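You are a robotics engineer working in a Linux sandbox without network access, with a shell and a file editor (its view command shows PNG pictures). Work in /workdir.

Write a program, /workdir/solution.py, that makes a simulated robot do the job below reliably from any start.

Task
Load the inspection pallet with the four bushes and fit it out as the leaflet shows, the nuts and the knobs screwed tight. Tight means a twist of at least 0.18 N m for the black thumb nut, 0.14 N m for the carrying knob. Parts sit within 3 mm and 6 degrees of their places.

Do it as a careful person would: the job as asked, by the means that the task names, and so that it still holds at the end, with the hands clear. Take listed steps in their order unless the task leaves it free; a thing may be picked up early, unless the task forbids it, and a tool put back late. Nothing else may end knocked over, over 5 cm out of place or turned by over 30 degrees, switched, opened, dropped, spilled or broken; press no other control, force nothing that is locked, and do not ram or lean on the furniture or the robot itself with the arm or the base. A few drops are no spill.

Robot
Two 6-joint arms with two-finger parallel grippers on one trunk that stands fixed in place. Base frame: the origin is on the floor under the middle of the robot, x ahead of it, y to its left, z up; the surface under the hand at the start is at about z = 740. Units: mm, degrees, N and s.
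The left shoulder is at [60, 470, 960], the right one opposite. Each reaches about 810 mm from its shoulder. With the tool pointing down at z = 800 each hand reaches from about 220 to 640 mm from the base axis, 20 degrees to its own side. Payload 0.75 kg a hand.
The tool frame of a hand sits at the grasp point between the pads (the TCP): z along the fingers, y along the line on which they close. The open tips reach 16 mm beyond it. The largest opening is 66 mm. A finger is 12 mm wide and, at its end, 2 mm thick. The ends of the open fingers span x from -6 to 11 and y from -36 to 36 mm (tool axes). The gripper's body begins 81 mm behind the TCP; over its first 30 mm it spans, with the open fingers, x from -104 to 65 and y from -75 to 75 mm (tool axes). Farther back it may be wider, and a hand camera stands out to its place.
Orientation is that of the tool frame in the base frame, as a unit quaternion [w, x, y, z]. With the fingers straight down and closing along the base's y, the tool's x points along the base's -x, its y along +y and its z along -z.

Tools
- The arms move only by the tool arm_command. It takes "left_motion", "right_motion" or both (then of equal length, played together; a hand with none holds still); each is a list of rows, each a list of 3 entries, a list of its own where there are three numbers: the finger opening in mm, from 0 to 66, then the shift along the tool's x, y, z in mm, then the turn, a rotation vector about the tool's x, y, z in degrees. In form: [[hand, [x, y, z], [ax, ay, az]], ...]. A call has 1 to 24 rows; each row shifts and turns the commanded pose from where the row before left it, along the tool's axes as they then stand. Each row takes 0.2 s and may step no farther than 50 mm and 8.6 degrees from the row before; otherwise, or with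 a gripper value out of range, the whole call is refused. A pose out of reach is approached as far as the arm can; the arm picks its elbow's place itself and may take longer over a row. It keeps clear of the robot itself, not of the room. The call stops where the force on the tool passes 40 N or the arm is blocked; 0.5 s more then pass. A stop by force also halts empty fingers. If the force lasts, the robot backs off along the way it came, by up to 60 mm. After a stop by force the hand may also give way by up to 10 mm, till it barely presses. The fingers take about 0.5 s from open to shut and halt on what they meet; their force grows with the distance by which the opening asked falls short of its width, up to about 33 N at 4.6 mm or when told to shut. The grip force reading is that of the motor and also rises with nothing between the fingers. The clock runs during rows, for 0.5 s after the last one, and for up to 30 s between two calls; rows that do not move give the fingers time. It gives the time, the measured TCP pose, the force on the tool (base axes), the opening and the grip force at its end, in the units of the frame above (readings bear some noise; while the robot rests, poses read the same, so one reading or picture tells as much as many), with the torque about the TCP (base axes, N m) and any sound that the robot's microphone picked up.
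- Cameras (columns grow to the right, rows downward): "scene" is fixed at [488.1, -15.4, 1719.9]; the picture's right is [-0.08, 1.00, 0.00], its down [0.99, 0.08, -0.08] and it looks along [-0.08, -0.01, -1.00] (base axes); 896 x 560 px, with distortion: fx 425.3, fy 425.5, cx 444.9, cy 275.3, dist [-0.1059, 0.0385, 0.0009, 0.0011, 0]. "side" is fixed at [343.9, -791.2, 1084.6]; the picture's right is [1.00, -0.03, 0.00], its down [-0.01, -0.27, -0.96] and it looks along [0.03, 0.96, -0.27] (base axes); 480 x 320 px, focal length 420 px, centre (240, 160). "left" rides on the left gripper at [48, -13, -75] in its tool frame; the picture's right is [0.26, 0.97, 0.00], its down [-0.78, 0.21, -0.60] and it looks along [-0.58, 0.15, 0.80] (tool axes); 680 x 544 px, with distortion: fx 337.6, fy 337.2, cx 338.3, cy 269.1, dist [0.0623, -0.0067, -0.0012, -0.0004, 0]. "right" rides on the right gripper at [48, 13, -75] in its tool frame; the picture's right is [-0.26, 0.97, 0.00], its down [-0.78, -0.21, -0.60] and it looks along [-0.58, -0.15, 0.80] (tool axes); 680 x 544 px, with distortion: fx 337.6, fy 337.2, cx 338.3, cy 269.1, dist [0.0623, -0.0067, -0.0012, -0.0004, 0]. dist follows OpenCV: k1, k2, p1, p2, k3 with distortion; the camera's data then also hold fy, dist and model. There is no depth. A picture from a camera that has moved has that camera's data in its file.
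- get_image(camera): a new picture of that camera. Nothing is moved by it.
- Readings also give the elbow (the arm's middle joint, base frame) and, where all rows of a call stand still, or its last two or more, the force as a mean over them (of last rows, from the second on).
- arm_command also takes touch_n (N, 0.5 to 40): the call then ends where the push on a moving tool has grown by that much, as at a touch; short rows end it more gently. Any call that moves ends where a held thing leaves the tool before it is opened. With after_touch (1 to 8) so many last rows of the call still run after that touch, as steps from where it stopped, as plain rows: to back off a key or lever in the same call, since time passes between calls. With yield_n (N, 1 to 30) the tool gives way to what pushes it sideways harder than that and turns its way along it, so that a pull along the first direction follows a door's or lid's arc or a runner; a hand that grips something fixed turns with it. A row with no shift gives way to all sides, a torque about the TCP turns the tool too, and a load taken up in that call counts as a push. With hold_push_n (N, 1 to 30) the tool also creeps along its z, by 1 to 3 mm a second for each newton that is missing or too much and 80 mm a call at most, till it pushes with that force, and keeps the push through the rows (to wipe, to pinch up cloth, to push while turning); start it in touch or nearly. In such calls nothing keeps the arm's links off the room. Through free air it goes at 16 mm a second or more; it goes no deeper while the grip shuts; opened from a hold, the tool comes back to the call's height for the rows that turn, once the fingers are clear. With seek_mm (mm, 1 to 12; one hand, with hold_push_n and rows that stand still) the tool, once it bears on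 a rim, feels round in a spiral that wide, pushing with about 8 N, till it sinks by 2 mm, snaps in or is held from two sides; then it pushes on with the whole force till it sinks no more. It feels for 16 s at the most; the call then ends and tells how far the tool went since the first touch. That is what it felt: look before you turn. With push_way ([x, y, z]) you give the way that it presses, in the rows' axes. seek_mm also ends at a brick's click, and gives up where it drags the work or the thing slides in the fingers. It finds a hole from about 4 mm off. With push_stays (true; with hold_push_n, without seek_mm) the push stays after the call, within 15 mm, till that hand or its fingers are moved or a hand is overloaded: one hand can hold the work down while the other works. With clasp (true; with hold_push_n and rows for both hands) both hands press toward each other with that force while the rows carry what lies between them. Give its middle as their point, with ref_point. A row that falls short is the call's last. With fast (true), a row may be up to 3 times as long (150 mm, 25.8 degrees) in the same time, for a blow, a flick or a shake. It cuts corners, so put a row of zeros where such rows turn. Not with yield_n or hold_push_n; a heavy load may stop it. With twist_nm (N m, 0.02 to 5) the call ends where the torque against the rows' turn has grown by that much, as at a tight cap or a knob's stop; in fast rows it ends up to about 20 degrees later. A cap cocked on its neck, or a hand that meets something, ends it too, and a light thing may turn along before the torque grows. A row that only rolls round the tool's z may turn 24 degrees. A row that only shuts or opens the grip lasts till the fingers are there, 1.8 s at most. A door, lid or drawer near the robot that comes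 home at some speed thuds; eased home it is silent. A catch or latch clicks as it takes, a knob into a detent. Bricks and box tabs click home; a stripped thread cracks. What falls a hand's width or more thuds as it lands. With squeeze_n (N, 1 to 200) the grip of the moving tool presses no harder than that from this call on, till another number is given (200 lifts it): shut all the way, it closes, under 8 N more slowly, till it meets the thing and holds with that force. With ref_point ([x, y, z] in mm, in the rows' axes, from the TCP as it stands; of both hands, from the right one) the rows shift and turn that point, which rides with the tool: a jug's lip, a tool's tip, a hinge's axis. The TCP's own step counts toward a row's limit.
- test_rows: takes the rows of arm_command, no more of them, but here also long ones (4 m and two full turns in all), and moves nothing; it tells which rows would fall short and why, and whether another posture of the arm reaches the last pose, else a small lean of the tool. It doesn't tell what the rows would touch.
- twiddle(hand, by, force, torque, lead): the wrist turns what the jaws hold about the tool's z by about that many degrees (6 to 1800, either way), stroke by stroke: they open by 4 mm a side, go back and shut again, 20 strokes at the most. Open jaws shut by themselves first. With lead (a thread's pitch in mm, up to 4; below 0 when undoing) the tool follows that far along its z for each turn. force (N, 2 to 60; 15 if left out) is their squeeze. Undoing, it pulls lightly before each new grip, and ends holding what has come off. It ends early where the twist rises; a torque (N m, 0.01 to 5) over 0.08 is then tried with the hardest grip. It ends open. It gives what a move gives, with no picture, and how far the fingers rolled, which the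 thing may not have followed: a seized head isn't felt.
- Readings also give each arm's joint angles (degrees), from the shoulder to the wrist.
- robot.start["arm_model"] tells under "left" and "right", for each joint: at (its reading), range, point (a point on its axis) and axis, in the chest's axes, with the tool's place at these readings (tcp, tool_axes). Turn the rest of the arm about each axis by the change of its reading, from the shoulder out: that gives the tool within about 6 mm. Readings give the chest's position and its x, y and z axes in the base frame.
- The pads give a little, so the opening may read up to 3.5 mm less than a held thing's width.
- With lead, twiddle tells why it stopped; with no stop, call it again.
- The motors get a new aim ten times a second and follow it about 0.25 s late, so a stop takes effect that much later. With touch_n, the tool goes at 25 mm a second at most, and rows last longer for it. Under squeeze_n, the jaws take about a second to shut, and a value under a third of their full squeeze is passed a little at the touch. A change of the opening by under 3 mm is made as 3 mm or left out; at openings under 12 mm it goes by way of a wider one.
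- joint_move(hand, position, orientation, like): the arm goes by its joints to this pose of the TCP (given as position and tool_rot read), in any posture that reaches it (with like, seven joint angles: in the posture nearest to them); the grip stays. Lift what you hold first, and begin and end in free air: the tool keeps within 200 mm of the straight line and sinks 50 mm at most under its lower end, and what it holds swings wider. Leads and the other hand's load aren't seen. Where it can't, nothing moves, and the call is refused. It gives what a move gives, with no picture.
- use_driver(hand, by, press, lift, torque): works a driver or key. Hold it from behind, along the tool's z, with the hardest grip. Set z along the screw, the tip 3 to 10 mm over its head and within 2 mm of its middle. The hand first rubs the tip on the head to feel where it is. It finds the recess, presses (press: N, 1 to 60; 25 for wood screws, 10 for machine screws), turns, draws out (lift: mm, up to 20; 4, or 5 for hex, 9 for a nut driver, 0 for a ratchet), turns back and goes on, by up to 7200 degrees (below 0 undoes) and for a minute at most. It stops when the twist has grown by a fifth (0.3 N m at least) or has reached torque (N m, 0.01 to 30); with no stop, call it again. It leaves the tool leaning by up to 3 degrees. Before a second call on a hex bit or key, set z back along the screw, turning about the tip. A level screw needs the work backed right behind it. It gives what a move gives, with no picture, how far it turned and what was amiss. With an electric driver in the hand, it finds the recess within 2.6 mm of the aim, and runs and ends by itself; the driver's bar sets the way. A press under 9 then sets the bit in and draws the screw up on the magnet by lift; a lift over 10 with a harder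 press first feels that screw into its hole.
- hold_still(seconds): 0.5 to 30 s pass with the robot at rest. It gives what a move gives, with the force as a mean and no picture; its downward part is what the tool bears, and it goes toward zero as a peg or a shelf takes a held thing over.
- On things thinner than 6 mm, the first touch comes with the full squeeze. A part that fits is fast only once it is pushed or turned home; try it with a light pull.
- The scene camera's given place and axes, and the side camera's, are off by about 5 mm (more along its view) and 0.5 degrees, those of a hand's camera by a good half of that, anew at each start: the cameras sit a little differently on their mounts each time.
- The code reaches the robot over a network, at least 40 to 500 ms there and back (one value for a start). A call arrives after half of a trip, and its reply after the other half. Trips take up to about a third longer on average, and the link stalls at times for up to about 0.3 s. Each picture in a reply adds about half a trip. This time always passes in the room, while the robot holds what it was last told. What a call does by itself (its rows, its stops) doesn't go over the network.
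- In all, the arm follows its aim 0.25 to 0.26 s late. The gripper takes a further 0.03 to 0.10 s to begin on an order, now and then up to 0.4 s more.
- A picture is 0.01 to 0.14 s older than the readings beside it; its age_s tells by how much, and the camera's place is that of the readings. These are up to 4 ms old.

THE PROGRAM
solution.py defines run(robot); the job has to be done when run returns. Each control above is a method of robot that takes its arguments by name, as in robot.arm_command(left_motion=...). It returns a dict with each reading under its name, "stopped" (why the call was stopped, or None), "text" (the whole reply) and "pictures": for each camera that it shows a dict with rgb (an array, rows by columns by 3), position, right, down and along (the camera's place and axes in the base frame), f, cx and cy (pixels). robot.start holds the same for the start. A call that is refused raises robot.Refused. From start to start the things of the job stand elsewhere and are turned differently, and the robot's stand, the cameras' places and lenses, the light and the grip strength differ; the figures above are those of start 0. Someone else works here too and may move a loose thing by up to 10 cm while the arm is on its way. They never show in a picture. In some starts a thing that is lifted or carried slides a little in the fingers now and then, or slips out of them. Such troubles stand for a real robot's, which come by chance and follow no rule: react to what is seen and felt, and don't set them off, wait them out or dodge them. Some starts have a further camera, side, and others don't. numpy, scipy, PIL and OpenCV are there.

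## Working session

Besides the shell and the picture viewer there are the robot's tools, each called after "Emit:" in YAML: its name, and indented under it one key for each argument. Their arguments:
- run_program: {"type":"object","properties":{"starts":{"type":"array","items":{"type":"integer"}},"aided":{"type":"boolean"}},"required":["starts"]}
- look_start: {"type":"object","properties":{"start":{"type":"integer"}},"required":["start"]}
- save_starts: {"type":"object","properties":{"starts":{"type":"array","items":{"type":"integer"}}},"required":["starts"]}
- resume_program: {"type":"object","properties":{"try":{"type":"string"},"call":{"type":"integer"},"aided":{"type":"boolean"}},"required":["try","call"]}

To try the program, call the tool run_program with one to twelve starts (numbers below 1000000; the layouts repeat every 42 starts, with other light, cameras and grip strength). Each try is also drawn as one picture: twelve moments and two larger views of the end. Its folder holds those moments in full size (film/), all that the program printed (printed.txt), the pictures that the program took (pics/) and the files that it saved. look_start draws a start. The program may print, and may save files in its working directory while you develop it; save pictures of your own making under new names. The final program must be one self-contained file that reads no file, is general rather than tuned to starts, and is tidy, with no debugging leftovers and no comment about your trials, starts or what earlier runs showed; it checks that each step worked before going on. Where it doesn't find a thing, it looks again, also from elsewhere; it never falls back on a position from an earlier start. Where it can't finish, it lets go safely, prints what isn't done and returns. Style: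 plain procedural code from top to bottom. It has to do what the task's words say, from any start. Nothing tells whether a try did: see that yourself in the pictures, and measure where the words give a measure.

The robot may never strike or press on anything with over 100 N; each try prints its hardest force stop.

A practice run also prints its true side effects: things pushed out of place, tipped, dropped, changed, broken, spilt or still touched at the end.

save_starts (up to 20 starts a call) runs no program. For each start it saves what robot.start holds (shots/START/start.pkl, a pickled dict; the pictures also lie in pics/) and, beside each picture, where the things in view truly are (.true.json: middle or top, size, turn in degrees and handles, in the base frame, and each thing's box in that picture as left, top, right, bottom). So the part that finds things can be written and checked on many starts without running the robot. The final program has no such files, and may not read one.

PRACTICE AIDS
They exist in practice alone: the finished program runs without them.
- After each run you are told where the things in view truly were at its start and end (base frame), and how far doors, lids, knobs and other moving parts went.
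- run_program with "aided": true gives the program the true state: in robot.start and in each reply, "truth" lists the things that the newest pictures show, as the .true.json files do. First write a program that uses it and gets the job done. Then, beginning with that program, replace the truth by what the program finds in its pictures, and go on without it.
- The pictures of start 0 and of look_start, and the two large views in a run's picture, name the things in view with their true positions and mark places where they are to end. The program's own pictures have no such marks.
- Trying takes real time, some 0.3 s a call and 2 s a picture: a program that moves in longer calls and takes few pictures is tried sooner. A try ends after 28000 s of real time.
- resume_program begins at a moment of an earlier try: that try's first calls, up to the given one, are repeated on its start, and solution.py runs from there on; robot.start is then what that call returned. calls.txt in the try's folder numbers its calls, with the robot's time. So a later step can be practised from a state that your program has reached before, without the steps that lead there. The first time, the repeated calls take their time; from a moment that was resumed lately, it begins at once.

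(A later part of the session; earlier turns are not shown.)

Emit:
run_program:
  starts: [40,41,1211,4614,924,3456,4534,501,4878,3273]

```text
start 40: the program ran to its end; ended at 1819 s after 1037 calls; force stops 0; side effects: none; picture: runs/029_start40/film.png
truly, at the start (base frame, mm): inspection pallet middle [473.0, -171.0, 777.0], turned -97.0 degrees; blue mandrel middle [373.0, -346.0, 764.0], turned 90.0 degrees; turned bush middle [402.0, 16.0, 751.0], turned -41.0 degrees; blue mandrel middle [373.0, -400.0, 764.0], turned 90.0 degrees; turned bush middle [427.0, 95.0, 751.0], turned -173.0 degrees; blue mandrel middle [427.0, -346.0, 764.0], turned 90.0 degrees; turned bush middle [513.0, 11.0, 751.0], turned 96.0 degrees; blue mandrel middle [427.0, -400.0, 764.0], turned 90.0 degrees; turned bush middle [505.0, 87.0, 751.0], turned -115.0 degrees; datum ball middle [481.0, -346.0, 771.0], turned 90.0 degrees; datum ball middle [481.0, -400.0, 771.0], turned 90.0 degrees; datum ball middle [535.0, -346.0, 771.0], turned 90.0 degrees; bridge clamp middle [299.0, 17.0, 745.0], turned -28.0 degrees; bridge clamp middle [290.0, -176.0, 745.0], turned -33.0 degrees; black thumb nut middle [351.0, -220.0, 747.0], turned 82.0 degrees; carrying knob middle [282.0, -266.0, 760.0], turned 171.0 degrees
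truly, at the end (base frame, mm): inspection pallet middle [473.0, -172.0, 777.0], turned -97.0 degrees; blue mandrel middle [442.0, -125.0, 765.0], turned 80.0 degrees; turned bush middle [433.0, -209.0, 780.0], turned -60.0 degrees; blue mandrel middle [433.0, -209.0, 765.0], turned 102.0 degrees; turned bush middle [503.0, -217.0, 780.0], turned 111.0 degrees; blue mandrel middle [504.0, -217.0, 765.0], turned 102.0 degrees; turned bush middle [513.0, -134.0, 780.0], turned 47.0 degrees; blue mandrel middle [513.0, -134.0, 765.0], turned 106.0 degrees; turned bush middle [442.0, -125.0, 780.0], turned -170.0 degrees; datum ball middle [410.0, -265.0, 772.0], turned 105.0 degrees; datum ball middle [433.0, -66.0, 772.0], turned 107.0 degrees; datum ball middle [536.0, -78.0, 772.0], turned 105.0 degrees; bridge clamp middle [479.0, -129.0, 796.0], turned -97.0 degrees; bridge clamp middle [468.0, -213.0, 796.0], turned -95.0 degrees; black thumb nut middle [469.0, -213.0, 808.0], turned 98.0 degrees; carrying knob middle [462.0, -272.0, 781.0], turned 176.0 degrees
A nut is tight: its twist reached 0.34 N m.
A nut is tight: its twist reached 0.34 N m.
A knob is tight: its twist reached 0.27 N m.
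A knob is tight: its twist reached 0.27 N m.

start 41: the program ran to its end; ended at 3435 s after 1574 calls; force stops 0; side effects: none; picture: runs/029_start41/film.png
truly, at the start (base frame, mm): inspection pallet middle [512.0, -26.0, 777.0], turned -89.0 degrees; blue mandrel middle [350.0, -188.0, 764.0], turned 82.0 degrees; turned bush middle [365.0, 152.0, 751.0], turned -39.0 degrees; blue mandrel middle [343.0, -242.0, 764.0], turned 82.0 degrees; turned bush middle [513.0, 217.0, 751.0], turned 65.0 degrees; blue mandrel middle [404.0, -196.0, 764.0], turned 82.0 degrees; turned bush middle [435.0, 207.0, 751.0], turned -1.0 degrees; blue mandrel middle [396.0, -249.0, 764.0], turned 82.0 degrees; turned bush middle [594.0, 265.0, 751.0], turned -30.0 degrees; datum ball middle [457.0, -203.0, 771.0], turned 82.0 degrees; datum ball middle [450.0, -257.0, 771.0], turned 82.0 degrees; datum ball middle [511.0, -211.0, 771.0], turned 82.0 degrees; bridge clamp middle [698.0, 237.0, 745.0], turned 160.0 degrees; bridge clamp middle [519.0, 145.0, 745.0], turned 165.0 degrees; black thumb nut middle [575.0, 179.0, 747.0], turned 174.0 degrees; carrying knob middle [361.0, -2.0, 760.0], turned -29.0 degrees
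truly, at the end (base frame, mm): inspection pallet middle [500.0, -25.0, 777.0], turned -90.0 degrees; blue mandrel middle [535.0, 16.0, 766.0], turned 141.0 degrees; turned bush middle [534.0, -67.0, 780.0], turned -94.0 degrees; blue mandrel middle [464.0, 17.0, 765.0], turned 0.0 degrees; turned bush middle [465.0, 17.0, 780.0], turned 48.0 degrees; blue mandrel middle [535.0, -67.0, 765.0], turned 109.0 degrees; turned bush middle [464.0, -67.0, 780.0], turned 63.0 degrees; blue mandrel middle [464.0, -67.0, 766.0], turned 74.0 degrees; turned bush middle [534.0, 16.0, 780.0], turned 6.0 degrees; datum ball middle [447.0, 74.0, 772.0], turned 32.0 degrees; datum ball middle [448.0, -126.0, 772.0], turned 94.0 degrees; datum ball middle [551.0, 75.0, 772.0], turned 46.0 degrees; bridge clamp middle [499.0, 16.0, 796.0], turned 90.0 degrees; bridge clamp middle [500.0, -67.0, 796.0], turned -89.0 degrees; black thumb nut middle [499.0, 17.0, 808.0], turned 103.0 degrees; carrying knob middle [499.0, 76.0, 781.0], turned 10.0 degrees
Trying again: the clamp is not where it was.
A nut is tight: its twist reached 0.34 N m.
A nut is tight: its twist reached 0.34 N m.
A knob is tight: its twist reached 0.27 N m.
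A knob is tight: its twist reached 0.27 N m.

start 1211: the program ran to its end; ended at 1908 s after 1078 calls; force stops 0; side effects: none; picture: runs/029_start1211/film.png
truly, at the start (base frame, mm): inspection pallet middle [459.0, -215.0, 777.0], turned -90.0 degrees; blue mandrel middle [344.0, -411.0, 764.0], turned 89.0 degrees; turned bush middle [371.0, -18.0, 751.0], turned -64.0 degrees; blue mandrel middle [343.0, -465.0, 764.0], turned 89.0 degrees; turned bush middle [484.0, 14.0, 751.0], turned 64.0 degrees; blue mandrel middle [398.0, -412.0, 764.0], turned 89.0 degrees; turned bush middle [472.0, -59.0, 751.0], turned 7.0 degrees; blue mandrel middle [397.0, -466.0, 764.0], turned 89.0 degrees; turned bush middle [279.0, -38.0, 751.0], turned 4.0 degrees; datum ball middle [452.0, -413.0, 771.0], turned 89.0 degrees; datum ball middle [451.0, -467.0, 771.0], turned 89.0 degrees; datum ball middle [505.0, -414.0, 771.0], turned 89.0 degrees; bridge clamp middle [316.0, -118.0, 745.0], turned 68.0 degrees; bridge clamp middle [558.0, -49.0, 745.0], turned 173.0 degrees; black thumb nut middle [349.0, -323.0, 747.0], turned -102.0 degrees; carrying knob middle [351.0, -273.0, 760.0], turned -92.0 degrees
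truly, at the end (base frame, mm): inspection pallet middle [458.0, -215.0, 777.0], turned -90.0 degrees; blue mandrel middle [423.0, -257.0, 765.0], turned 89.0 degrees; turned bush middle [424.0, -257.0, 780.0], turned -91.0 degrees; blue mandrel middle [423.0, -172.0, 765.0], turned 109.0 degrees; turned bush middle [423.0, -172.0, 780.0], turned 5.0 degrees; blue mandrel middle [494.0, -173.0, 765.0], turned 113.0 degrees; turned bush middle [494.0, -257.0, 780.0], turned -22.0 degrees; blue mandrel middle [494.0, -257.0, 765.0], turned 115.0 degrees; turned bush middle [493.0, -173.0, 780.0], turned -31.0 degrees; datum ball middle [407.0, -115.0, 772.0], turned 118.0 degrees; datum ball middle [406.0, -315.0, 772.0], turned 114.0 degrees; datum ball middle [511.0, -115.0, 772.0], turned 120.0 degrees; bridge clamp middle [458.0, -257.0, 796.0], turned 90.0 degrees; bridge clamp middle [459.0, -173.0, 796.0], turned -90.0 degrees; black thumb nut middle [459.0, -173.0, 808.0], turned -115.0 degrees; carrying knob middle [458.0, -316.0, 781.0], turned -83.0 degrees
Trying again: the bush is not where it was.
A nut is tight: its twist reached 0.34 N m.
A nut is tight: its twist reached 0.34 N m.
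A knob is tight: its twist reached 0.27 N m.
A knob is tight: its twist reached 0.27 N m.

start 4614: the program ran to its end; ended at 1832 s after 1038 calls; force stops 0; side effects: none; picture: runs/029_start4614/film.png
truly, at the start (base frame, mm): inspection pallet middle [478.0, -182.0, 777.0], turned -88.0 degrees; blue mandrel middle [339.0, -366.0, 764.0], turned 97.0 degrees; turned bush middle [399.0, 10.0, 751.0], turned -131.0 degrees; blue mandrel middle [345.0, -420.0, 764.0], turned 97.0 degrees; turned bush middle [477.0, 68.0, 751.0], turned -128.0 degrees; blue mandrel middle [392.0, -360.0, 764.0], turned 97.0 degrees; turned bush middle [304.0, 15.0, 751.0], turned 110.0 degrees; blue mandrel middle [399.0, -413.0, 764.0], turned 97.0 degrees; turned bush middle [554.0, 25.0, 751.0], turned -32.0 degrees; datum ball middle [446.0, -353.0, 771.0], turned 97.0 degrees; datum ball middle [452.0, -407.0, 771.0], turned 97.0 degrees; datum ball middle [499.0, -347.0, 771.0], turned 97.0 degrees; bridge clamp middle [399.0, 88.0, 745.0], turned 15.0 degrees; bridge clamp middle [329.0, -236.0, 745.0], turned 64.0 degrees; black thumb nut middle [356.0, -146.0, 747.0], turned -70.0 degrees; carrying knob middle [390.0, -522.0, 760.0], turned 0.0 degrees
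truly, at the end (base frame, mm): inspection pallet middle [478.0, -183.0, 777.0], turned -88.0 degrees; blue mandrel middle [444.0, -227.0, 765.0], turned 87.0 degrees; turned bush middle [445.0, -227.0, 780.0], turned -155.0 degrees; blue mandrel middle [440.0, -143.0, 765.0], turned 109.0 degrees; turned bush middle [515.0, -223.0, 780.0], turned 170.0 degrees; blue mandrel middle [511.0, -140.0, 765.0], turned 115.0 degrees; turned bush middle [441.0, -143.0, 780.0], turned 87.0 degrees; blue mandrel middle [515.0, -224.0, 765.0], turned 116.0 degrees; turned bush middle [511.0, -140.0, 780.0], turned -89.0 degrees; datum ball middle [421.0, -86.0, 772.0], turned 118.0 degrees; datum ball middle [430.0, -285.0, 772.0], turned 115.0 degrees; datum ball middle [526.0, -81.0, 772.0], turned 93.0 degrees; bridge clamp middle [477.0, -141.0, 796.0], turned -86.0 degrees; bridge clamp middle [480.0, -225.0, 796.0], turned 93.0 degrees; black thumb nut middle [479.0, -225.0, 808.0], turned -135.0 degrees; carrying knob middle [482.0, -284.0, 781.0], turned 55.0 degrees
Trying again: the clamp is not where it was.
A nut is tight: its twist reached 0.34 N m.
A nut is tight: its twist reached 0.34 N m.
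A knob is tight: its twist reached 0.27 N m.
A knob is tight: its twist reached 0.27 N m.

start 924: the program ran to its end; ended at 2661 s after 1318 calls; force stops 0; side effects: none; picture: runs/029_start924/film.png
truly, at the start (base frame, mm): inspection pallet middle [487.0, -18.0, 777.0], turned 98.0 degrees; blue mandrel middle [387.0, -194.0, 764.0], turned 82.0 degrees; turned bush middle [389.0, 148.0, 751.0], turned 93.0 degrees; blue mandrel middle [379.0, -248.0, 764.0], turned 82.0 degrees; turned bush middle [376.0, 222.0, 751.0], turned -68.0 degrees; blue mandrel middle [440.0, -202.0, 764.0], turned 82.0 degrees; turned bush middle [521.0, 160.0, 751.0], turned 101.0 degrees; blue mandrel middle [433.0, -255.0, 764.0], turned 82.0 degrees; turned bush middle [549.0, 242.0, 751.0], turned -167.0 degrees; datum ball middle [494.0, -209.0, 771.0], turned 82.0 degrees; datum ball middle [486.0, -263.0, 771.0], turned 82.0 degrees; datum ball middle [547.0, -217.0, 771.0], turned 82.0 degrees; bridge clamp middle [322.0, -63.0, 745.0], turned 11.0 degrees; bridge clamp middle [451.0, 176.0, 745.0], turned -135.0 degrees; black thumb nut middle [310.0, 5.0, 747.0], turned 141.0 degrees; carrying knob middle [320.0, 147.0, 760.0], turned -72.0 degrees
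truly, at the end (base frame, mm): inspection pallet middle [479.0, -21.0, 777.0], turned 96.0 degrees; blue mandrel middle [509.0, 25.0, 765.0], turned 160.0 degrees; turned bush middle [518.0, -59.0, 780.0], turned 11.0 degrees; blue mandrel middle [448.0, -67.0, 766.0], turned 73.0 degrees; turned bush middle [448.0, -66.0, 780.0], turned 16.0 degrees; blue mandrel middle [438.0, 17.0, 766.0], turned 47.0 degrees; turned bush middle [508.0, 25.0, 780.0], turned 108.0 degrees; blue mandrel middle [518.0, -59.0, 765.0], turned -1.0 degrees; turned bush middle [438.0, 17.0, 780.0], turned -167.0 degrees; datum ball middle [541.0, -115.0, 772.0], turned 89.0 degrees; datum ball middle [438.0, -126.0, 772.0], turned 99.0 degrees; datum ball middle [519.0, 84.0, 772.0], turned 16.0 degrees; bridge clamp middle [483.0, -62.0, 796.0], turned -83.0 degrees; bridge clamp middle [474.0, 21.0, 796.0], turned -83.0 degrees; black thumb nut middle [474.0, 21.0, 808.0], turned 100.0 degrees; carrying knob middle [467.0, 80.0, 781.0], turned -54.0 degrees
Trying again: the bush is not where it was.
A nut is tight: its twist reached 0.34 N m.
A nut is tight: its twist reached 0.34 N m.
A knob is tight: its twist reached 0.27 N m.
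A knob is tight: its twist reached 0.27 N m.

start 3456: the program ran to its end; ended at 2280 s after 1291 calls; force stops 0; side effects: none; picture: runs/029_start3456/film.png
truly, at the start (base frame, mm): inspection pallet middle [469.0, -26.0, 777.0], turned -84.0 degrees; blue mandrel middle [364.0, -207.0, 764.0], turned 92.0 degrees; turned bush middle [382.0, 155.0, 751.0], turned 110.0 degrees; blue mandrel middle [366.0, -261.0, 764.0], turned 92.0 degrees; turned bush middle [400.0, 224.0, 751.0], turned -5.0 degrees; blue mandrel middle [418.0, -205.0, 764.0], turned 92.0 degrees; turned bush middle [471.0, 154.0, 751.0], turned 126.0 degrees; blue mandrel middle [420.0, -259.0, 764.0], turned 92.0 degrees; turned bush middle [553.0, 156.0, 751.0], turned 104.0 degrees; datum ball middle [472.0, -203.0, 771.0], turned 92.0 degrees; datum ball middle [474.0, -257.0, 771.0], turned 92.0 degrees; datum ball middle [526.0, -201.0, 771.0], turned 92.0 degrees; bridge clamp middle [302.0, -22.0, 745.0], turned 104.0 degrees; bridge clamp middle [288.0, 217.0, 745.0], turned 31.0 degrees; black thumb nut middle [296.0, -196.0, 747.0], turned -160.0 degrees; carrying knob middle [326.0, -103.0, 760.0], turned 90.0 degrees
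truly, at the end (base frame, mm): inspection pallet middle [465.0, -24.0, 777.0], turned -83.0 degrees; blue mandrel middle [495.0, 22.0, 766.0], turned 160.0 degrees; turned bush middle [506.0, -61.0, 780.0], turned 54.0 degrees; blue mandrel middle [435.0, -70.0, 765.0], turned 86.0 degrees; turned bush middle [436.0, -70.0, 780.0], turned 57.0 degrees; blue mandrel middle [425.0, 14.0, 765.0], turned 85.0 degrees; turned bush middle [425.0, 14.0, 780.0], turned 125.0 degrees; blue mandrel middle [506.0, -61.0, 766.0], turned 84.0 degrees; turned bush middle [496.0, 22.0, 780.0], turned 122.0 degrees; datum ball middle [401.0, 69.0, 772.0], turned 139.0 degrees; datum ball middle [425.0, -129.0, 772.0], turned 108.0 degrees; datum ball middle [504.0, 82.0, 772.0], turned 100.0 degrees; bridge clamp middle [470.0, -66.0, 796.0], turned 97.0 degrees; bridge clamp middle [459.0, 18.0, 796.0], turned 98.0 degrees; black thumb nut middle [470.0, -65.0, 808.0], turned 161.0 degrees; carrying knob middle [452.0, 77.0, 781.0], turned 130.0 degrees
A nut is tight: its twist reached 0.34 N m.
A nut is tight: its twist reached 0.34 N m.
A knob is tight: its twist reached 0.27 N m.
A knob is tight: its twist reached 0.27 N m.

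start 4534: the program ran to its end; ended at 2251 s after 1190 calls; force stops 0; side effects: none; picture: runs/029_start4534/film.png
truly, at the start (base frame, mm): inspection pallet middle [473.0, -171.0, 777.0], turned -97.0 degrees; blue mandrel middle [373.0, -346.0, 764.0], turned 90.0 degrees; turned bush middle [402.0, 16.0, 751.0], turned -41.0 degrees; blue mandrel middle [373.0, -400.0, 764.0], turned 90.0 degrees; turned bush middle [427.0, 95.0, 751.0], turned -173.0 degrees; blue mandrel middle [427.0, -346.0, 764.0], turned 90.0 degrees; turned bush middle [513.0, 11.0, 751.0], turned 96.0 degrees; blue mandrel middle [427.0, -400.0, 764.0], turned 90.0 degrees; turned bush middle [505.0, 87.0, 751.0], turned -115.0 degrees; datum ball middle [481.0, -346.0, 771.0], turned 90.0 degrees; datum ball middle [481.0, -400.0, 771.0], turned 90.0 degrees; datum ball middle [535.0, -346.0, 771.0], turned 90.0 degrees; bridge clamp middle [299.0, 17.0, 745.0], turned -28.0 degrees; bridge clamp middle [290.0, -176.0, 745.0], turned -33.0 degrees; black thumb nut middle [351.0, -220.0, 747.0], turned 82.0 degrees; carrying knob middle [282.0, -266.0, 760.0], turned 171.0 degrees
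truly, at the end (base frame, mm): inspection pallet middle [468.0, -171.0, 777.0], turned -95.0 degrees; blue mandrel middle [507.0, -132.0, 765.0], turned 97.0 degrees; turned bush middle [428.0, -209.0, 780.0], turned -60.0 degrees; blue mandrel middle [436.0, -126.0, 765.0], turned 81.0 degrees; turned bush middle [506.0, -132.0, 780.0], turned 132.0 degrees; blue mandrel middle [499.0, -216.0, 765.0], turned 102.0 degrees; turned bush middle [499.0, -216.0, 780.0], turned 40.0 degrees; blue mandrel middle [428.0, -209.0, 765.0], turned 93.0 degrees; turned bush middle [436.0, -125.0, 780.0], turned -139.0 degrees; datum ball middle [425.0, -66.0, 772.0], turned 102.0 degrees; datum ball middle [408.0, -266.0, 772.0], turned 110.0 degrees; datum ball middle [529.0, -75.0, 772.0], turned 105.0 degrees; bridge clamp middle [465.0, -212.0, 796.0], turned -94.0 degrees; bridge clamp middle [471.0, -129.0, 796.0], turned -95.0 degrees; black thumb nut middle [472.0, -129.0, 808.0], turned 28.0 degrees; carrying knob middle [459.0, -272.0, 781.0], turned 174.0 degrees
Trying again: stopped in row 7 (left hand): the held thing left the tool.
A nut is tight: its twist reached 0.34 N m.
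A nut is tight: its twist reached 0.34 N m.
A knob is tight: its twist reached 0.27 N m.
A knob is tight: its twist reached 0.27 N m.

start 501: the program ran to its end; ended at 3601 s after 1611 calls; force stops 0; side effects: none; picture: runs/029_start501/film.png
truly, at the start (base frame, mm): inspection pallet middle [526.0, 11.0, 777.0], turned -77.0 degrees; blue mandrel middle [430.0, -191.0, 764.0], turned 81.0 degrees; turned bush middle [334.0, -115.0, 751.0], turned -103.0 degrees; blue mandrel middle [422.0, -244.0, 764.0], turned 81.0 degrees; turned bush middle [385.0, 239.0, 751.0], turned -93.0 degrees; blue mandrel middle [483.0, -199.0, 764.0], turned 81.0 degrees; turned bush middle [452.0, 234.0, 751.0], turned -158.0 degrees; blue mandrel middle [475.0, -252.0, 764.0], turned 81.0 degrees; turned bush middle [602.0, 204.0, 751.0], turned 9.0 degrees; datum ball middle [537.0, -207.0, 771.0], turned 81.0 degrees; datum ball middle [528.0, -261.0, 771.0], turned 81.0 degrees; datum ball middle [590.0, -216.0, 771.0], turned 81.0 degrees; bridge clamp middle [362.0, 91.0, 745.0], turned 69.0 degrees; bridge clamp middle [385.0, -24.0, 745.0], turned -169.0 degrees; black thumb nut middle [335.0, -225.0, 747.0], turned 158.0 degrees; carrying knob middle [330.0, -4.0, 760.0], turned 88.0 degrees
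truly, at the end (base frame, mm): inspection pallet middle [512.0, 2.0, 777.0], turned -82.0 degrees; blue mandrel middle [471.0, 38.0, 765.0], turned 138.0 degrees; turned bush middle [552.0, -35.0, 780.0], turned -38.0 degrees; blue mandrel middle [553.0, -35.0, 765.0], turned 163.0 degrees; turned bush middle [483.0, -45.0, 780.0], turned -4.0 degrees; blue mandrel middle [541.0, 48.0, 765.0], turned 148.0 degrees; turned bush middle [472.0, 38.0, 780.0], turned -169.0 degrees; blue mandrel middle [483.0, -45.0, 765.0], turned 95.0 degrees; turned bush middle [541.0, 48.0, 780.0], turned 19.0 degrees; datum ball middle [447.0, 93.0, 772.0], turned 137.0 degrees; datum ball middle [474.0, -105.0, 772.0], turned 99.0 degrees; datum ball middle [550.0, 108.0, 772.0], turned 153.0 degrees; bridge clamp middle [506.0, 43.0, 796.0], turned 98.0 degrees; bridge clamp middle [517.0, -40.0, 796.0], turned 100.0 degrees; black thumb nut middle [506.0, 43.0, 808.0], turned 38.0 degrees; carrying knob middle [498.0, 102.0, 781.0], turned 125.0 degrees
Trying again: stopped in row 7 (left hand): the held thing left the tool.
A nut is as tight as the fingers can make it: its twist reached 0.18 N m.
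A nut is tight: its twist reached 0.34 N m.
A knob is tight: its twist reached 0.27 N m.
A knob is tight: its twist reached 0.27 N m.

start 4878: the program ran to its end; ended at 3178 s after 1526 calls; force stops 0; side effects: none; picture: runs/029_start4878/film.png
truly, at the start (base frame, mm): inspection pallet middle [538.0, -84.0, 777.0], turned -92.0 degrees; blue mandrel middle [393.0, -272.0, 764.0], turned 97.0 degrees; turned bush middle [415.0, 72.0, 751.0], turned 133.0 degrees; blue mandrel middle [400.0, -326.0, 764.0], turned 97.0 degrees; turned bush middle [333.0, 146.0, 751.0], turned 168.0 degrees; blue mandrel middle [447.0, -265.0, 764.0], turned 97.0 degrees; turned bush middle [507.0, 97.0, 751.0], turned 74.0 degrees; blue mandrel middle [454.0, -319.0, 764.0], turned 97.0 degrees; turned bush middle [580.0, 179.0, 751.0], turned -68.0 degrees; datum ball middle [500.0, -258.0, 771.0], turned 97.0 degrees; datum ball middle [507.0, -312.0, 771.0], turned 97.0 degrees; datum ball middle [554.0, -251.0, 771.0], turned 97.0 degrees; bridge clamp middle [595.0, 107.0, 745.0], turned 27.0 degrees; bridge clamp middle [311.0, -118.0, 745.0], turned -2.0 degrees; black thumb nut middle [391.0, -413.0, 747.0], turned 174.0 degrees; carrying knob middle [314.0, -222.0, 760.0], turned -51.0 degrees
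truly, at the end (base frame, mm): inspection pallet middle [532.0, -83.0, 777.0], turned -91.0 degrees; blue mandrel middle [495.0, -124.0, 765.0], turned 85.0 degrees; turned bush middle [494.0, -124.0, 780.0], turned 116.0 degrees; blue mandrel middle [568.0, -42.0, 765.0], turned 170.0 degrees; turned bush middle [565.0, -126.0, 780.0], turned 113.0 degrees; blue mandrel middle [566.0, -126.0, 765.0], turned 122.0 degrees; turned bush middle [568.0, -42.0, 780.0], turned 31.0 degrees; blue mandrel middle [497.0, -40.0, 765.0], turned 77.0 degrees; turned bush middle [498.0, -41.0, 780.0], turned -45.0 degrees; datum ball middle [586.0, 16.0, 772.0], turned 6.0 degrees; datum ball middle [477.0, -182.0, 772.0], turned 113.0 degrees; datum ball middle [482.0, 18.0, 772.0], turned 62.0 degrees; bridge clamp middle [532.0, -41.0, 796.0], turned 101.0 degrees; bridge clamp middle [530.0, -125.0, 796.0], turned -91.0 degrees; black thumb nut middle [533.0, -41.0, 808.0], turned 84.0 degrees; carrying knob middle [529.0, -184.0, 781.0], turned -47.0 degrees
Trying again: stopped in row 6 (right hand): the held thing left the tool.
A nut is tight: its twist reached 0.34 N m.
A nut is tight: its twist reached 0.34 N m.
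A knob is tight: its twist reached 0.27 N m.
A knob is tight: its twist reached 0.27 N m.

start 3273: the program ran to its end; ended at 2871 s after 1624 calls; force stops 0; side effects: none; picture: runs/029_start3273/film.png
truly, at the start (base frame, mm): inspection pallet middle [526.0, 11.0, 777.0], turned -77.0 degrees; blue mandrel middle [430.0, -191.0, 764.0], turned 81.0 degrees; turned bush middle [334.0, -115.0, 751.0], turned -103.0 degrees; blue mandrel middle [422.0, -244.0, 764.0], turned 81.0 degrees; turned bush middle [385.0, 239.0, 751.0], turned -93.0 degrees; blue mandrel middle [483.0, -199.0, 764.0], turned 81.0 degrees; turned bush middle [452.0, 234.0, 751.0], turned -158.0 degrees; blue mandrel middle [475.0, -252.0, 764.0], turned 81.0 degrees; turned bush middle [602.0, 204.0, 751.0], turned 9.0 degrees; datum ball middle [537.0, -207.0, 771.0], turned 81.0 degrees; datum ball middle [528.0, -261.0, 771.0], turned 81.0 degrees; datum ball middle [590.0, -216.0, 771.0], turned 81.0 degrees; bridge clamp middle [362.0, 91.0, 745.0], turned 69.0 degrees; bridge clamp middle [385.0, -24.0, 745.0], turned -169.0 degrees; black thumb nut middle [335.0, -225.0, 747.0], turned 158.0 degrees; carrying knob middle [330.0, -4.0, 760.0], turned 88.0 degrees
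truly, at the end (base frame, mm): inspection pallet middle [519.0, 5.0, 777.0], turned -77.0 degrees; blue mandrel middle [476.0, 39.0, 765.0], turned 153.0 degrees; turned bush middle [564.0, -27.0, 780.0], turned -39.0 degrees; blue mandrel middle [564.0, -28.0, 766.0], turned 159.0 degrees; turned bush middle [495.0, -43.0, 780.0], turned -6.0 degrees; blue mandrel middle [545.0, 54.0, 766.0], turned 154.0 degrees; turned bush middle [477.0, 39.0, 780.0], turned -155.0 degrees; blue mandrel middle [494.0, -43.0, 765.0], turned 102.0 degrees; turned bush middle [545.0, 54.0, 780.0], turned 24.0 degrees; datum ball middle [447.0, 92.0, 772.0], turned 138.0 degrees; datum ball middle [490.0, -103.0, 772.0], turned 100.0 degrees; datum ball middle [548.0, 114.0, 772.0], turned 152.0 degrees; bridge clamp middle [510.0, 46.0, 796.0], turned 101.0 degrees; bridge clamp middle [528.0, -36.0, 796.0], turned 103.0 degrees; black thumb nut middle [510.0, 46.0, 808.0], turned 34.0 degrees; carrying knob middle [497.0, 104.0, 781.0], turned 112.0 degrees
A nut is as tight as the fingers can make it: its twist reached 0.18 N m.
A nut is as tight as the fingers can make it: its twist reached 0.18 N m.
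A knob is tight: its twist reached 0.27 N m.
A knob is tight: its twist reached 0.27 N m.
```

```bash
cd /workdir; ls -d runs/029*; cmp solution.py sol_029.py && echo same; wc -l solution.py; cat runs/029_start4878/printed.txt | tail -30; ls runs/029_start4878/pics | wc -l; ls runs/029_start4878 | head -20
```

```text
runs/029_start1211
runs/029_start3273
runs/029_start3456
runs/029_start40
runs/029_start41
runs/029_start4534
runs/029_start4614
runs/029_start4878
runs/029_start501
runs/029_start924
same
1669 solution.py
Trying again: stopped in row 6 (right hand): the held thing left the tool.
A nut is tight: its twist reached 0.34 N m.
A nut is tight: its twist reached 0.34 N m.
A knob is tight: its twist reached 0.27 N m.
A knob is tight: its twist reached 0.27 N m.
458
calls.txt
film
film.png
pics
printed.txt
solution.py
```

```bash
cd /workdir; wc -l src/*; cat src/80_run.py
```

```text
   85 src/00_head.py
   99 src/10_geometry.py
  255 src/20_edges.py
  139 src/30_bench.py
  190 src/40_motion.py
  299 src/50_tracking.py
  213 src/60_planning.py
  299 src/70_handling.py
  100 src/80_run.py
 1679 total


# ---------------------------------------------------------------- the job

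def fit_next(job):
    """Bring the next part to its seat, or to a stop on its way there."""
    kind = job["open"][0]["kind"]
    plan = next((arm["held"] for arm in job["arms"] if arm["held"]), None) or plan_part(job, kind)
    if plan["cost"] == np.inf:
        if plan["part"].get("doubt", 0) < 1.5 and make_way(job, plan["part"], plan["seat"]):
            return
        job["misses"].append(plan["part"])
        raise Trouble(f"a {kind} is out of reach")
    arm, seat = plan["arm"], plan["seat"]
    use_arm(job, arm)
    if not arm["held"]:
        take(job, plan)
    if not arm["held"]:
        return
    put(job, arm, seat, plan["put"])
    if rest_height(seat):
        start_thread(job, arm, seat)
    part = leave(job, arm, seat)
    if "then" in plan or not seat["entry"]:
        job["loose"].append(dict(part, seat=plan.get("then")))
    elif not count_as_fitted(job, part):
        job["loose"].append(dict(part, seat=seat))


def clock(job):
    return max(arm["reply"]["time"] for arm in job["arms"])


def slack(job):
    return [seat for seat in job["fitted"] if seat["kind"] in THREADS and not seat.get("tight")]


def set_down(job, arm):
    """Set the held part down on a free spot of the bench, or else where it came from."""
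    held = arm["held"]
    poses = [resting(held["kind"], spot, 0, 0) for spot in bench_spots(job, [arm["name"]])] + [held["part"]["pose"]]
    ahead = heading(poses[0][:3, 3] - SHOULDER[arm["name"]])
    spin = ahead + 90 - heading(inv(held["pose"])[:, 1])
    put(job, arm, bench_stop(job, held["kind"], upright(*poses[0][:3, 3], spin)), ahead)
    let_go(arm)


def take_stock(job):
    """Free the hands of what they should not grip, and find everything anew."""
    for arm in job["arms"]:
        if arm["opening"] == 0 and not (arm["held"] and grips(arm, arm["held"]["width"])):
            let_go(arm)
        if arm["held"] and arm["held"]["patience"] <= 0:
            set_down(job, arm)
    survey(job)
    for arm in job["arms"]:
        if not arm["sighted"]:
            use_arm(job, arm)


def finish(job):
    """Set down whatever is still held and take the hands clear."""
    for arm in job["arms"]:
        if arm["held"] and grips(arm, arm["held"]["width"]):
            set_down(job, arm)
        if arm["opening"] == 0:
            let_go(arm)
        park(arm)


def run(robot):
    job = new_job(robot)
    sure, tries, since = False, 0, clock(job)
    while (job["open"] or slack(job)) and tries < 12 and clock(job) - since < 1200:
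        to_do = len(job["open"]), len(slack(job))
        try:
            if not sure:
                take_stock(job)
            sure = True
            if slack(job):
                screw_down(job, slack(job)[0])
            else:
                fit_next(job)
        except (Trouble, robot.Refused, np.linalg.LinAlgError, cv2.error) as trouble:
            print(f"Trying again: {trouble}.")
            log('S TROUBLE', D['n'], trouble)  # DBG
            sure = False
        tries += 1
        if to_do != (len(job["open"]), len(slack(job))):
            tries, since = 0, clock(job)
    for _ in range(3):
        try:
            finish(job)
            break
        except (Trouble, robot.Refused) as trouble:
            print(f"While clearing the hands: {trouble}.")
    for seat in job["open"]:
        print(f"Not done: a {seat['kind']} is not fitted.")
    for seat in slack(job):
        print(f"Not done: a {seat['kind']} is not tight.")
```

```bash
cd /workdir; cat src/70_handling.py
```

```text
# ---------------------------------------------------------------- taking and fitting parts

def take(job, plan):
    """Look at the part, grip it and lift it; but leave it if it turns out to need another plan."""
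    arm, part = plan["arm"], plan["part"]
    kind, tilt = part["kind"], tilt_of(part["pose"])
    across = plan["take"] - heading(part["pose"][:, 0])

    def goal(above):
        return raised(grip_pose(part["pose"], plan["height"], heading(part["pose"][:, 0]) + across, plan["lean"]), above)

    def seen_from(back):
        travel(arm, shifted(goal(clear + 12), -back * goal(0)[:3, 2]))
        return search_part(hand_view(arm), part)

    clear = carry(part["pose"], part_points(kind))[:, 2].max() - carry(part["pose"], (0, 0, plan["height"]))[2] + 14
    arm["opening"] = min(plan["width"] + 26, 66)
    job["loose"] = [other for other in job["loose"] if other is not part]
    seated = [part_in(job, seat) for seat in job["open"] if seat.get("tried") and count_near(part, [part_in(job, seat)], 12)]
    part["strayed"] = part.get("strayed") and not seated
    if not (seen_from(28) or seen_from(70)):
        job["misses"].append(part)
        raise Trouble(f"the {kind} is not where it was")
    if "seat" not in part and count_as_fitted(job, part):
        return
    if abs(tilt_of(part["pose"]) - tilt) > 15:
        job["loose"].append(part)
        return
    arm["opening"] = min(plan["width"] + (20 if kind == "knob" else 14), 66)
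    travel(arm, goal(clear), goal(clear)[2, 3])
    if not (track_part(hand_view(arm), part, 1.5, 6) or track_part(hand_view(arm), part, 5, 40)):
        raise Trouble(f"the {kind} is not where it was")
    for across_by in (2.5, 1.2):
        settle(arm, goal(clear), across_by, 8)
        steer(arm, goal(4), 4)
        if miss_of(arm, goal(4))[2] > -4 or reading(arm, "ft_force")[2] < 6:
            break
        tips = [carry(true_pose(arm), finger_points(arm["opening"], side)) for side in (1, -1)]
        steer(arm, goal(clear))
        set_grip(arm, plan["width"] + 5)
    else:
        job["bumps"] += [points[points[:, 2] < points[:, 2].min() + 4] for points in tips]
        raise Trouble(f"the fingers find no room beside the {kind}")
    for _ in range(4):
        settle(arm, goal(0), 1.0, 1.5)
        set_grip(arm, 0)
        if norm(miss_of(arm, goal(-0.5))) < 3 and grips(arm, plan["width"]):
            break
        if reading(arm, "opening") < plan["width"] / 2:
            raise Trouble(f"the {kind} was gone when the fingers closed")
        set_grip(arm, plan["width"] + 12)
    else:
        raise Trouble(f"the fingers did not close well on the {kind}")
    in_hand = inv(true_pose(arm)) @ part["pose"]
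    in_hand[1, 3] -= carry(in_hand, (0, 0, plan["height"]))[1]
    arm["held"] = dict(plan, kind=kind, pose=in_hand, gripped=in_hand, patience=1 + (PARTS[kind]["foot"] < 0))
    job["bumps"] = []
    follow(arm, line_to(arm, raised(true_pose(arm), 22), 4))
    if reading(arm, "ft_force")[2] < -9 and miss_of(arm, goal(22))[2] > 10:
        follow(arm, line_to(arm, goal(0), 4), False)
        let_go(arm)
        if not (seated and kind in THREADS and count_as_fitted(job, seated[0])):
            raise Trouble(f"the {kind} does not lift")


def count_as_fitted(job, part):
    """If the part is seen to sit in an open seat, close that seat."""
    kind = part["kind"]
    for seat in open_seats(job, kind):
        place = inv(seat_pose(job, seat)) @ part["pose"]
        askew = fallen(place) or kind == "clamp" and abs(wrapped(heading(place[:, 0]), 180)) > 4
        if norm(place[:2, 3]) < 4.5 and place[2, 3] < rest_height(seat) + 3 and not askew:
            job["open"] = [other for other in job["open"] if other is not seat]
            job["fitted"].append(seat)
            return True
    return False


def grips(arm, width):
    return -5.5 < reading(arm, "opening") - width < 2


def holding_pose(arm, target, yaw):
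    """The tool pose that sets the held part at the target, with the fingers heading about this way."""
    from_part = inv(arm["held"]["pose"])
    spin = wrapped(yaw + 90 - heading(target[:, 0]) - heading(from_part[:, 1]))
    if arm["held"]["kind"] == "clamp":
        spin = 180 * round(spin / 180)
    return target @ upright(0, 0, 0, spin) @ from_part


def feel_in(arm, goal, entry):
    """Bring the held part down on the mouth of its seat, and slide it towards the middle while it rests on the rim."""
    short, target = np.zeros(3), working_point(arm)
    for _ in range(6):
        miss = miss_of(arm, goal)
        over = -miss[2] - entry
        if over < -2:
            return
        short = np.clip(short + 0.45 * (target - working_point(arm)) * (1, 1, over > 0.7), -2.5, (2.5, 2.5, 0))
        shift = np.array([miss[0], miss[1], -np.clip(over + 2, 2, 4)])
        target = working_point(arm) + shift
        follow(arm, [fine_joints(arm, shift + short)], False, 2.0 * (over < 0.7))


def lower(arm):
    """Lower the tool until it bears on something."""
    path = [fine_joints(arm, (0, 0, -depth)) for depth in np.arange(1.5, 5, 1.5)]
    path += [joints_for(arm, raised(true_pose(arm, path[-1]), -depth)) for depth in np.arange(1.5, 40, 1.5)]
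    aims = aims_for(arm, path)
    for first in range(0, len(aims), 2):
        before = working_point(arm)[2]
        play(arm, aims[first:first + 2])
        log('    down', first * 1.5 + 3, working_point(arm), state(arm))  # DBG
        if reading(arm, "ft_force")[2] > (4.5 if before - working_point(arm)[2] < 0.8 else 9):
            return


def put(job, arm, seat, yaw):
    """Bring the held part over the seat, line it up by the pictures and lower it in; where it sticks, try again.

    From the second try on it is enough that a peg is well inside its hole, for it slides home once it is let go.
    """
    kind, entry = seat["kind"], seat["entry"]
    allowed = 0.6 * rest_height(seat) + 0.4 * entry if kind in THREADS else 3

    def goal(above):
        return raised(holding_pose(arm, seat_pose(job, seat), yaw), above)

    def look():
        view = hand_view(arm)
        track_held(arm, view)
        return track_pallet(job, arm, view)

    travel(arm, goal(entry + 32))
    if not look() and entry:
        log('S resight', D['n'])  # DBG
        survey(job)
        sight_pallet(job, arm)
        travel(arm, goal(entry + 32))
    steer(arm, goal(entry + 10))
    for offset in np.vstack([np.zeros((2, 3)), 1.0 * ring(4), 1.8 * ring(6)]):
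        look()
        steer(arm, shifted(goal(entry + 5), offset))
        settle(arm, shifted(goal(entry + 3), offset), 0.7)
        if entry:
            feel_in(arm, shifted(goal(0), offset), entry)
        lower(arm)
        look()
        above = -miss_of(arm, goal(0))[2]
        log('S put', D['n'], kind, offset, 'above %.1f' % above, truth_near(job, seat))  # DBG
        if not entry or -4 < above < allowed:
            return
        allowed = allowed if kind in THREADS else min(allowed + 4, 8.5)
        steer(arm, raised(true_pose(arm), entry + 8 - above), 3)
    arm["held"]["patience"] -= 1
    arm["sighted"] = False
    raise Trouble(f"the {kind} does not go in")


def let_go(arm, wider=14):
    """Take the push off and open the fingers."""
    follow(arm, [arm["joints"]], False)
    set_grip(arm, reading(arm, "opening") + wider)
    arm["held"], arm["point"] = None, PINCH


def leave(job, arm, seat):
    """Let go of the part, draw the hand up and see where it rests. One that is on its thread is also felt later."""
    kind, seat["tried"] = seat["kind"], True
    let_go(arm, 18 if kind in THREADS else 14)
    for clear in (22, 40, 65):
        top = carry(seat_pose(job, seat), part_points(kind))[:, 2].max()
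        steer(arm, raised(true_pose(arm), top + rest_height(seat) + clear - working_point(arm)[2]))
        view = hand_view(arm)
        track_pallet(job, arm, view)
        part = part_in(job, seat)
        if track_part(view, part, clear / 15, clear // 3):
            log('S done', D['n'], kind, clear, (inv(seat_pose(job, seat)) @ part['pose'])[:3, 3], truth_near(job, seat))  # DBG
            return part
    if not rest_height(seat):
        raise Trouble(f"the {kind} is not where it was put")
    return part


# ---------------------------------------------------------------- screwing

def stance(arm):
    """The heading and the lean of the tool."""
    pose = true_pose(arm)
    ahead = heading(pose[:3, 3] - SHOULDER[arm["name"]])
    return np.array([ahead + wrapped(heading(pose[:, 1]) - 90 - ahead), -np.degrees(np.arcsin(pose[2, 0]))])


def stroke(job, arm, seat, angle, step, towards=None, push=0.0, limit=None):
    """Turn what the fingers hold clockwise about its stud. Tells whether the twist rose to the limit (N m)."""
    begin, centre, before = true_pose(arm), working_point(arm), stance(arm)[0]
    whole = np.r_[(0, 0) if towards is None else (towards - centre)[:2], 0, 0, 0, -angle]
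    path = [joints_for(arm, twist(share * whole, centre) @ begin) for share in np.linspace(0, 1, int(angle / step) + 2)[1:]]
    job["spread"][18:, 18:] += np.diag([1, 1, 0.6]) ** 2
    reached = play(arm, aims_for(arm, path), twist_nm=limit) if limit else follow(arm, path, False, push)
    seat["turned"] += wrapped(before - stance(arm)[0])
    log('S stroke', D['n'], limit and round(limit, 2), reached, round(seat["turned"]), 'tw %.2f' % felt_twist(arm), carry(inv(seat_pose(job, seat)), working_point(arm)).round(1), state(arm), truth_near(job, seat))  # DBG
    return reached


def start_thread(job, arm, seat):
    """Turn the held part a little on its stud, so that the thread takes."""
    for _ in range(3):
        stroke(job, arm, seat, FIRST_TURN / 3, 3, push=3.0)
        if arm["joints"][2] < 34:
            break


def reach_for(job, seat, plan):
    """Bring the open hand over a threaded part."""
    arm = plan["arm"]
    height, _, width, _ = PARTS[seat["kind"]]["grips"][0]
    use_arm(job, arm)
    arm["opening"] = width + 16
    travel(arm, grip_pose(seat_pose(job, seat), height + 30, plan["first"], plan["lean"]), TRANSIT - 20)
    if not track_pallet(job, arm, hand_view(arm)):
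        sight_pallet(job, arm)
        travel(arm, grip_pose(seat_pose(job, seat), height + 30, plan["first"], plan["lean"]))


def regrip(job, seat, plan):
    """Swing the open fingers back round a threaded part, look at it, and grip it again."""
    arm, kind, first = plan["arm"], seat["kind"], (plan["first"], plan["lean"])
    height, _, width, _ = PARTS[kind]["grips"][0]
    way = np.linspace(stance(arm), first, int(np.abs(first - stance(arm)).max() / (8 - plan["lean"] / 12)) + 2)
    follow(arm, [joints_for(arm, grip_pose(seat_pose(job, seat), rest_height(seat) + height + 5, *each)) for each in way],
           not arm["astray"])
    view = hand_view(arm)
    track_pallet(job, arm, view)
    part = part_in(job, seat)
    seen = track_part(view, part, 1.5, 6) or track_part(view, part, 5, 50)
    if seen:
        job["errors"][18:20] += 0.6 * (part["pose"] - seat_pose(job, seat))[:2, 3]
    if plan["height"] < 0:
        steer(arm, grip_pose(part["pose"], plan["height"] + 3, *first), 3)
    settle(arm, grip_pose(part["pose"], plan["height"], *first), 1.2, 1.8)
    set_grip(arm, 0)
    if not grips(arm, width):
        if not seen and seat["turned"] < 2 * FIRST_TURN:
            reopen(job, seat)
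        raise Trouble(f"the fingers did not close on the {kind}")


def run_down(job, seat, plan):
    """Turn a threaded part down to its seat. Where the strokes drag the pallet along, the next ones lean against that."""
    arm, sweep = plan["arm"], plan["first"] - plan["last"]
    pieces = int(sweep / max(110 - 4 * plan["lean"], 30)) + 1
    reach_for(job, seat, plan)
    home = seat_pose(job, seat)[:3, 3]
    while rest_height(seat) > 0.1:
        regrip(job, seat, plan)
        centre, back = working_point(arm), np.clip(0.6 * (home - seat_pose(job, seat)[:3, 3]), -4, 4)
        log('S back', D['n'], back)  # DBG
        for piece in range(1, pieces + 1):
            if rest_height(seat) > 0.1:
                stroke(job, arm, seat, sweep / pieces, max(8 - plan["lean"] / 5, 3), centre + back * piece / pieces)
        let_go(arm, 17)


def twist_to(job, seat, plan, limit, strokes):
    """Turn a threaded part on, in so many strokes at most, until its twist rises to the limit. Tells whether it did."""
    sweep = min(plan["first"] - plan["last"], 54)
    plan = dict(plan, first=(plan["first"] + plan["last"] + sweep) / 2)
    reach_for(job, seat, plan)
    for _ in range(strokes):
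        regrip(job, seat, plan)
        reached = stroke(job, plan["arm"], seat, sweep, min(sweep / 12, 3), limit=limit)
        let_go(plan["arm"], 20)
        if reached:
            return True
    return False


def screw_down(job, seat):
    """Run a threaded part down and twist it well beyond what makes it tight, or as hard as the fingers can."""
    kind, tight = seat["kind"], THREADS[seat["kind"]]["tight"]
    plan = plan_strokes(job, seat)
    log('S strokes', plan['arm']['name'], plan['lean'], plan['first'] - plan['last'])  # DBG
    run_down(job, seat, plan)
    if not twist_to(job, seat, plan, 0.55 * tight, 14):
        raise Trouble(f"the {kind} does not come to a stop")
    if kind == "nut":
        plan = min(plan_deep_strokes(job, seat), dict(plan, cost=60), key=cost_of)
        log('S deep', plan['arm']['name'], plan['lean'], plan['cost'])  # DBG
    if all(twist_to(job, seat, plan, 1.9 * tight, strokes) for strokes in (5, 2)):
        print(f"A {kind} is tight: its twist reached {1.9 * tight:.2f} N m.")
    elif twist_to(job, seat, plan, tight, 2):
        print(f"A {kind} is as tight as the fingers can make it: its twist reached {tight} N m.")
    else:
        print(f"Not done: the fingers slip on a {kind} before its twist reaches {tight} N m.")
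    seat["tight"] = True
```

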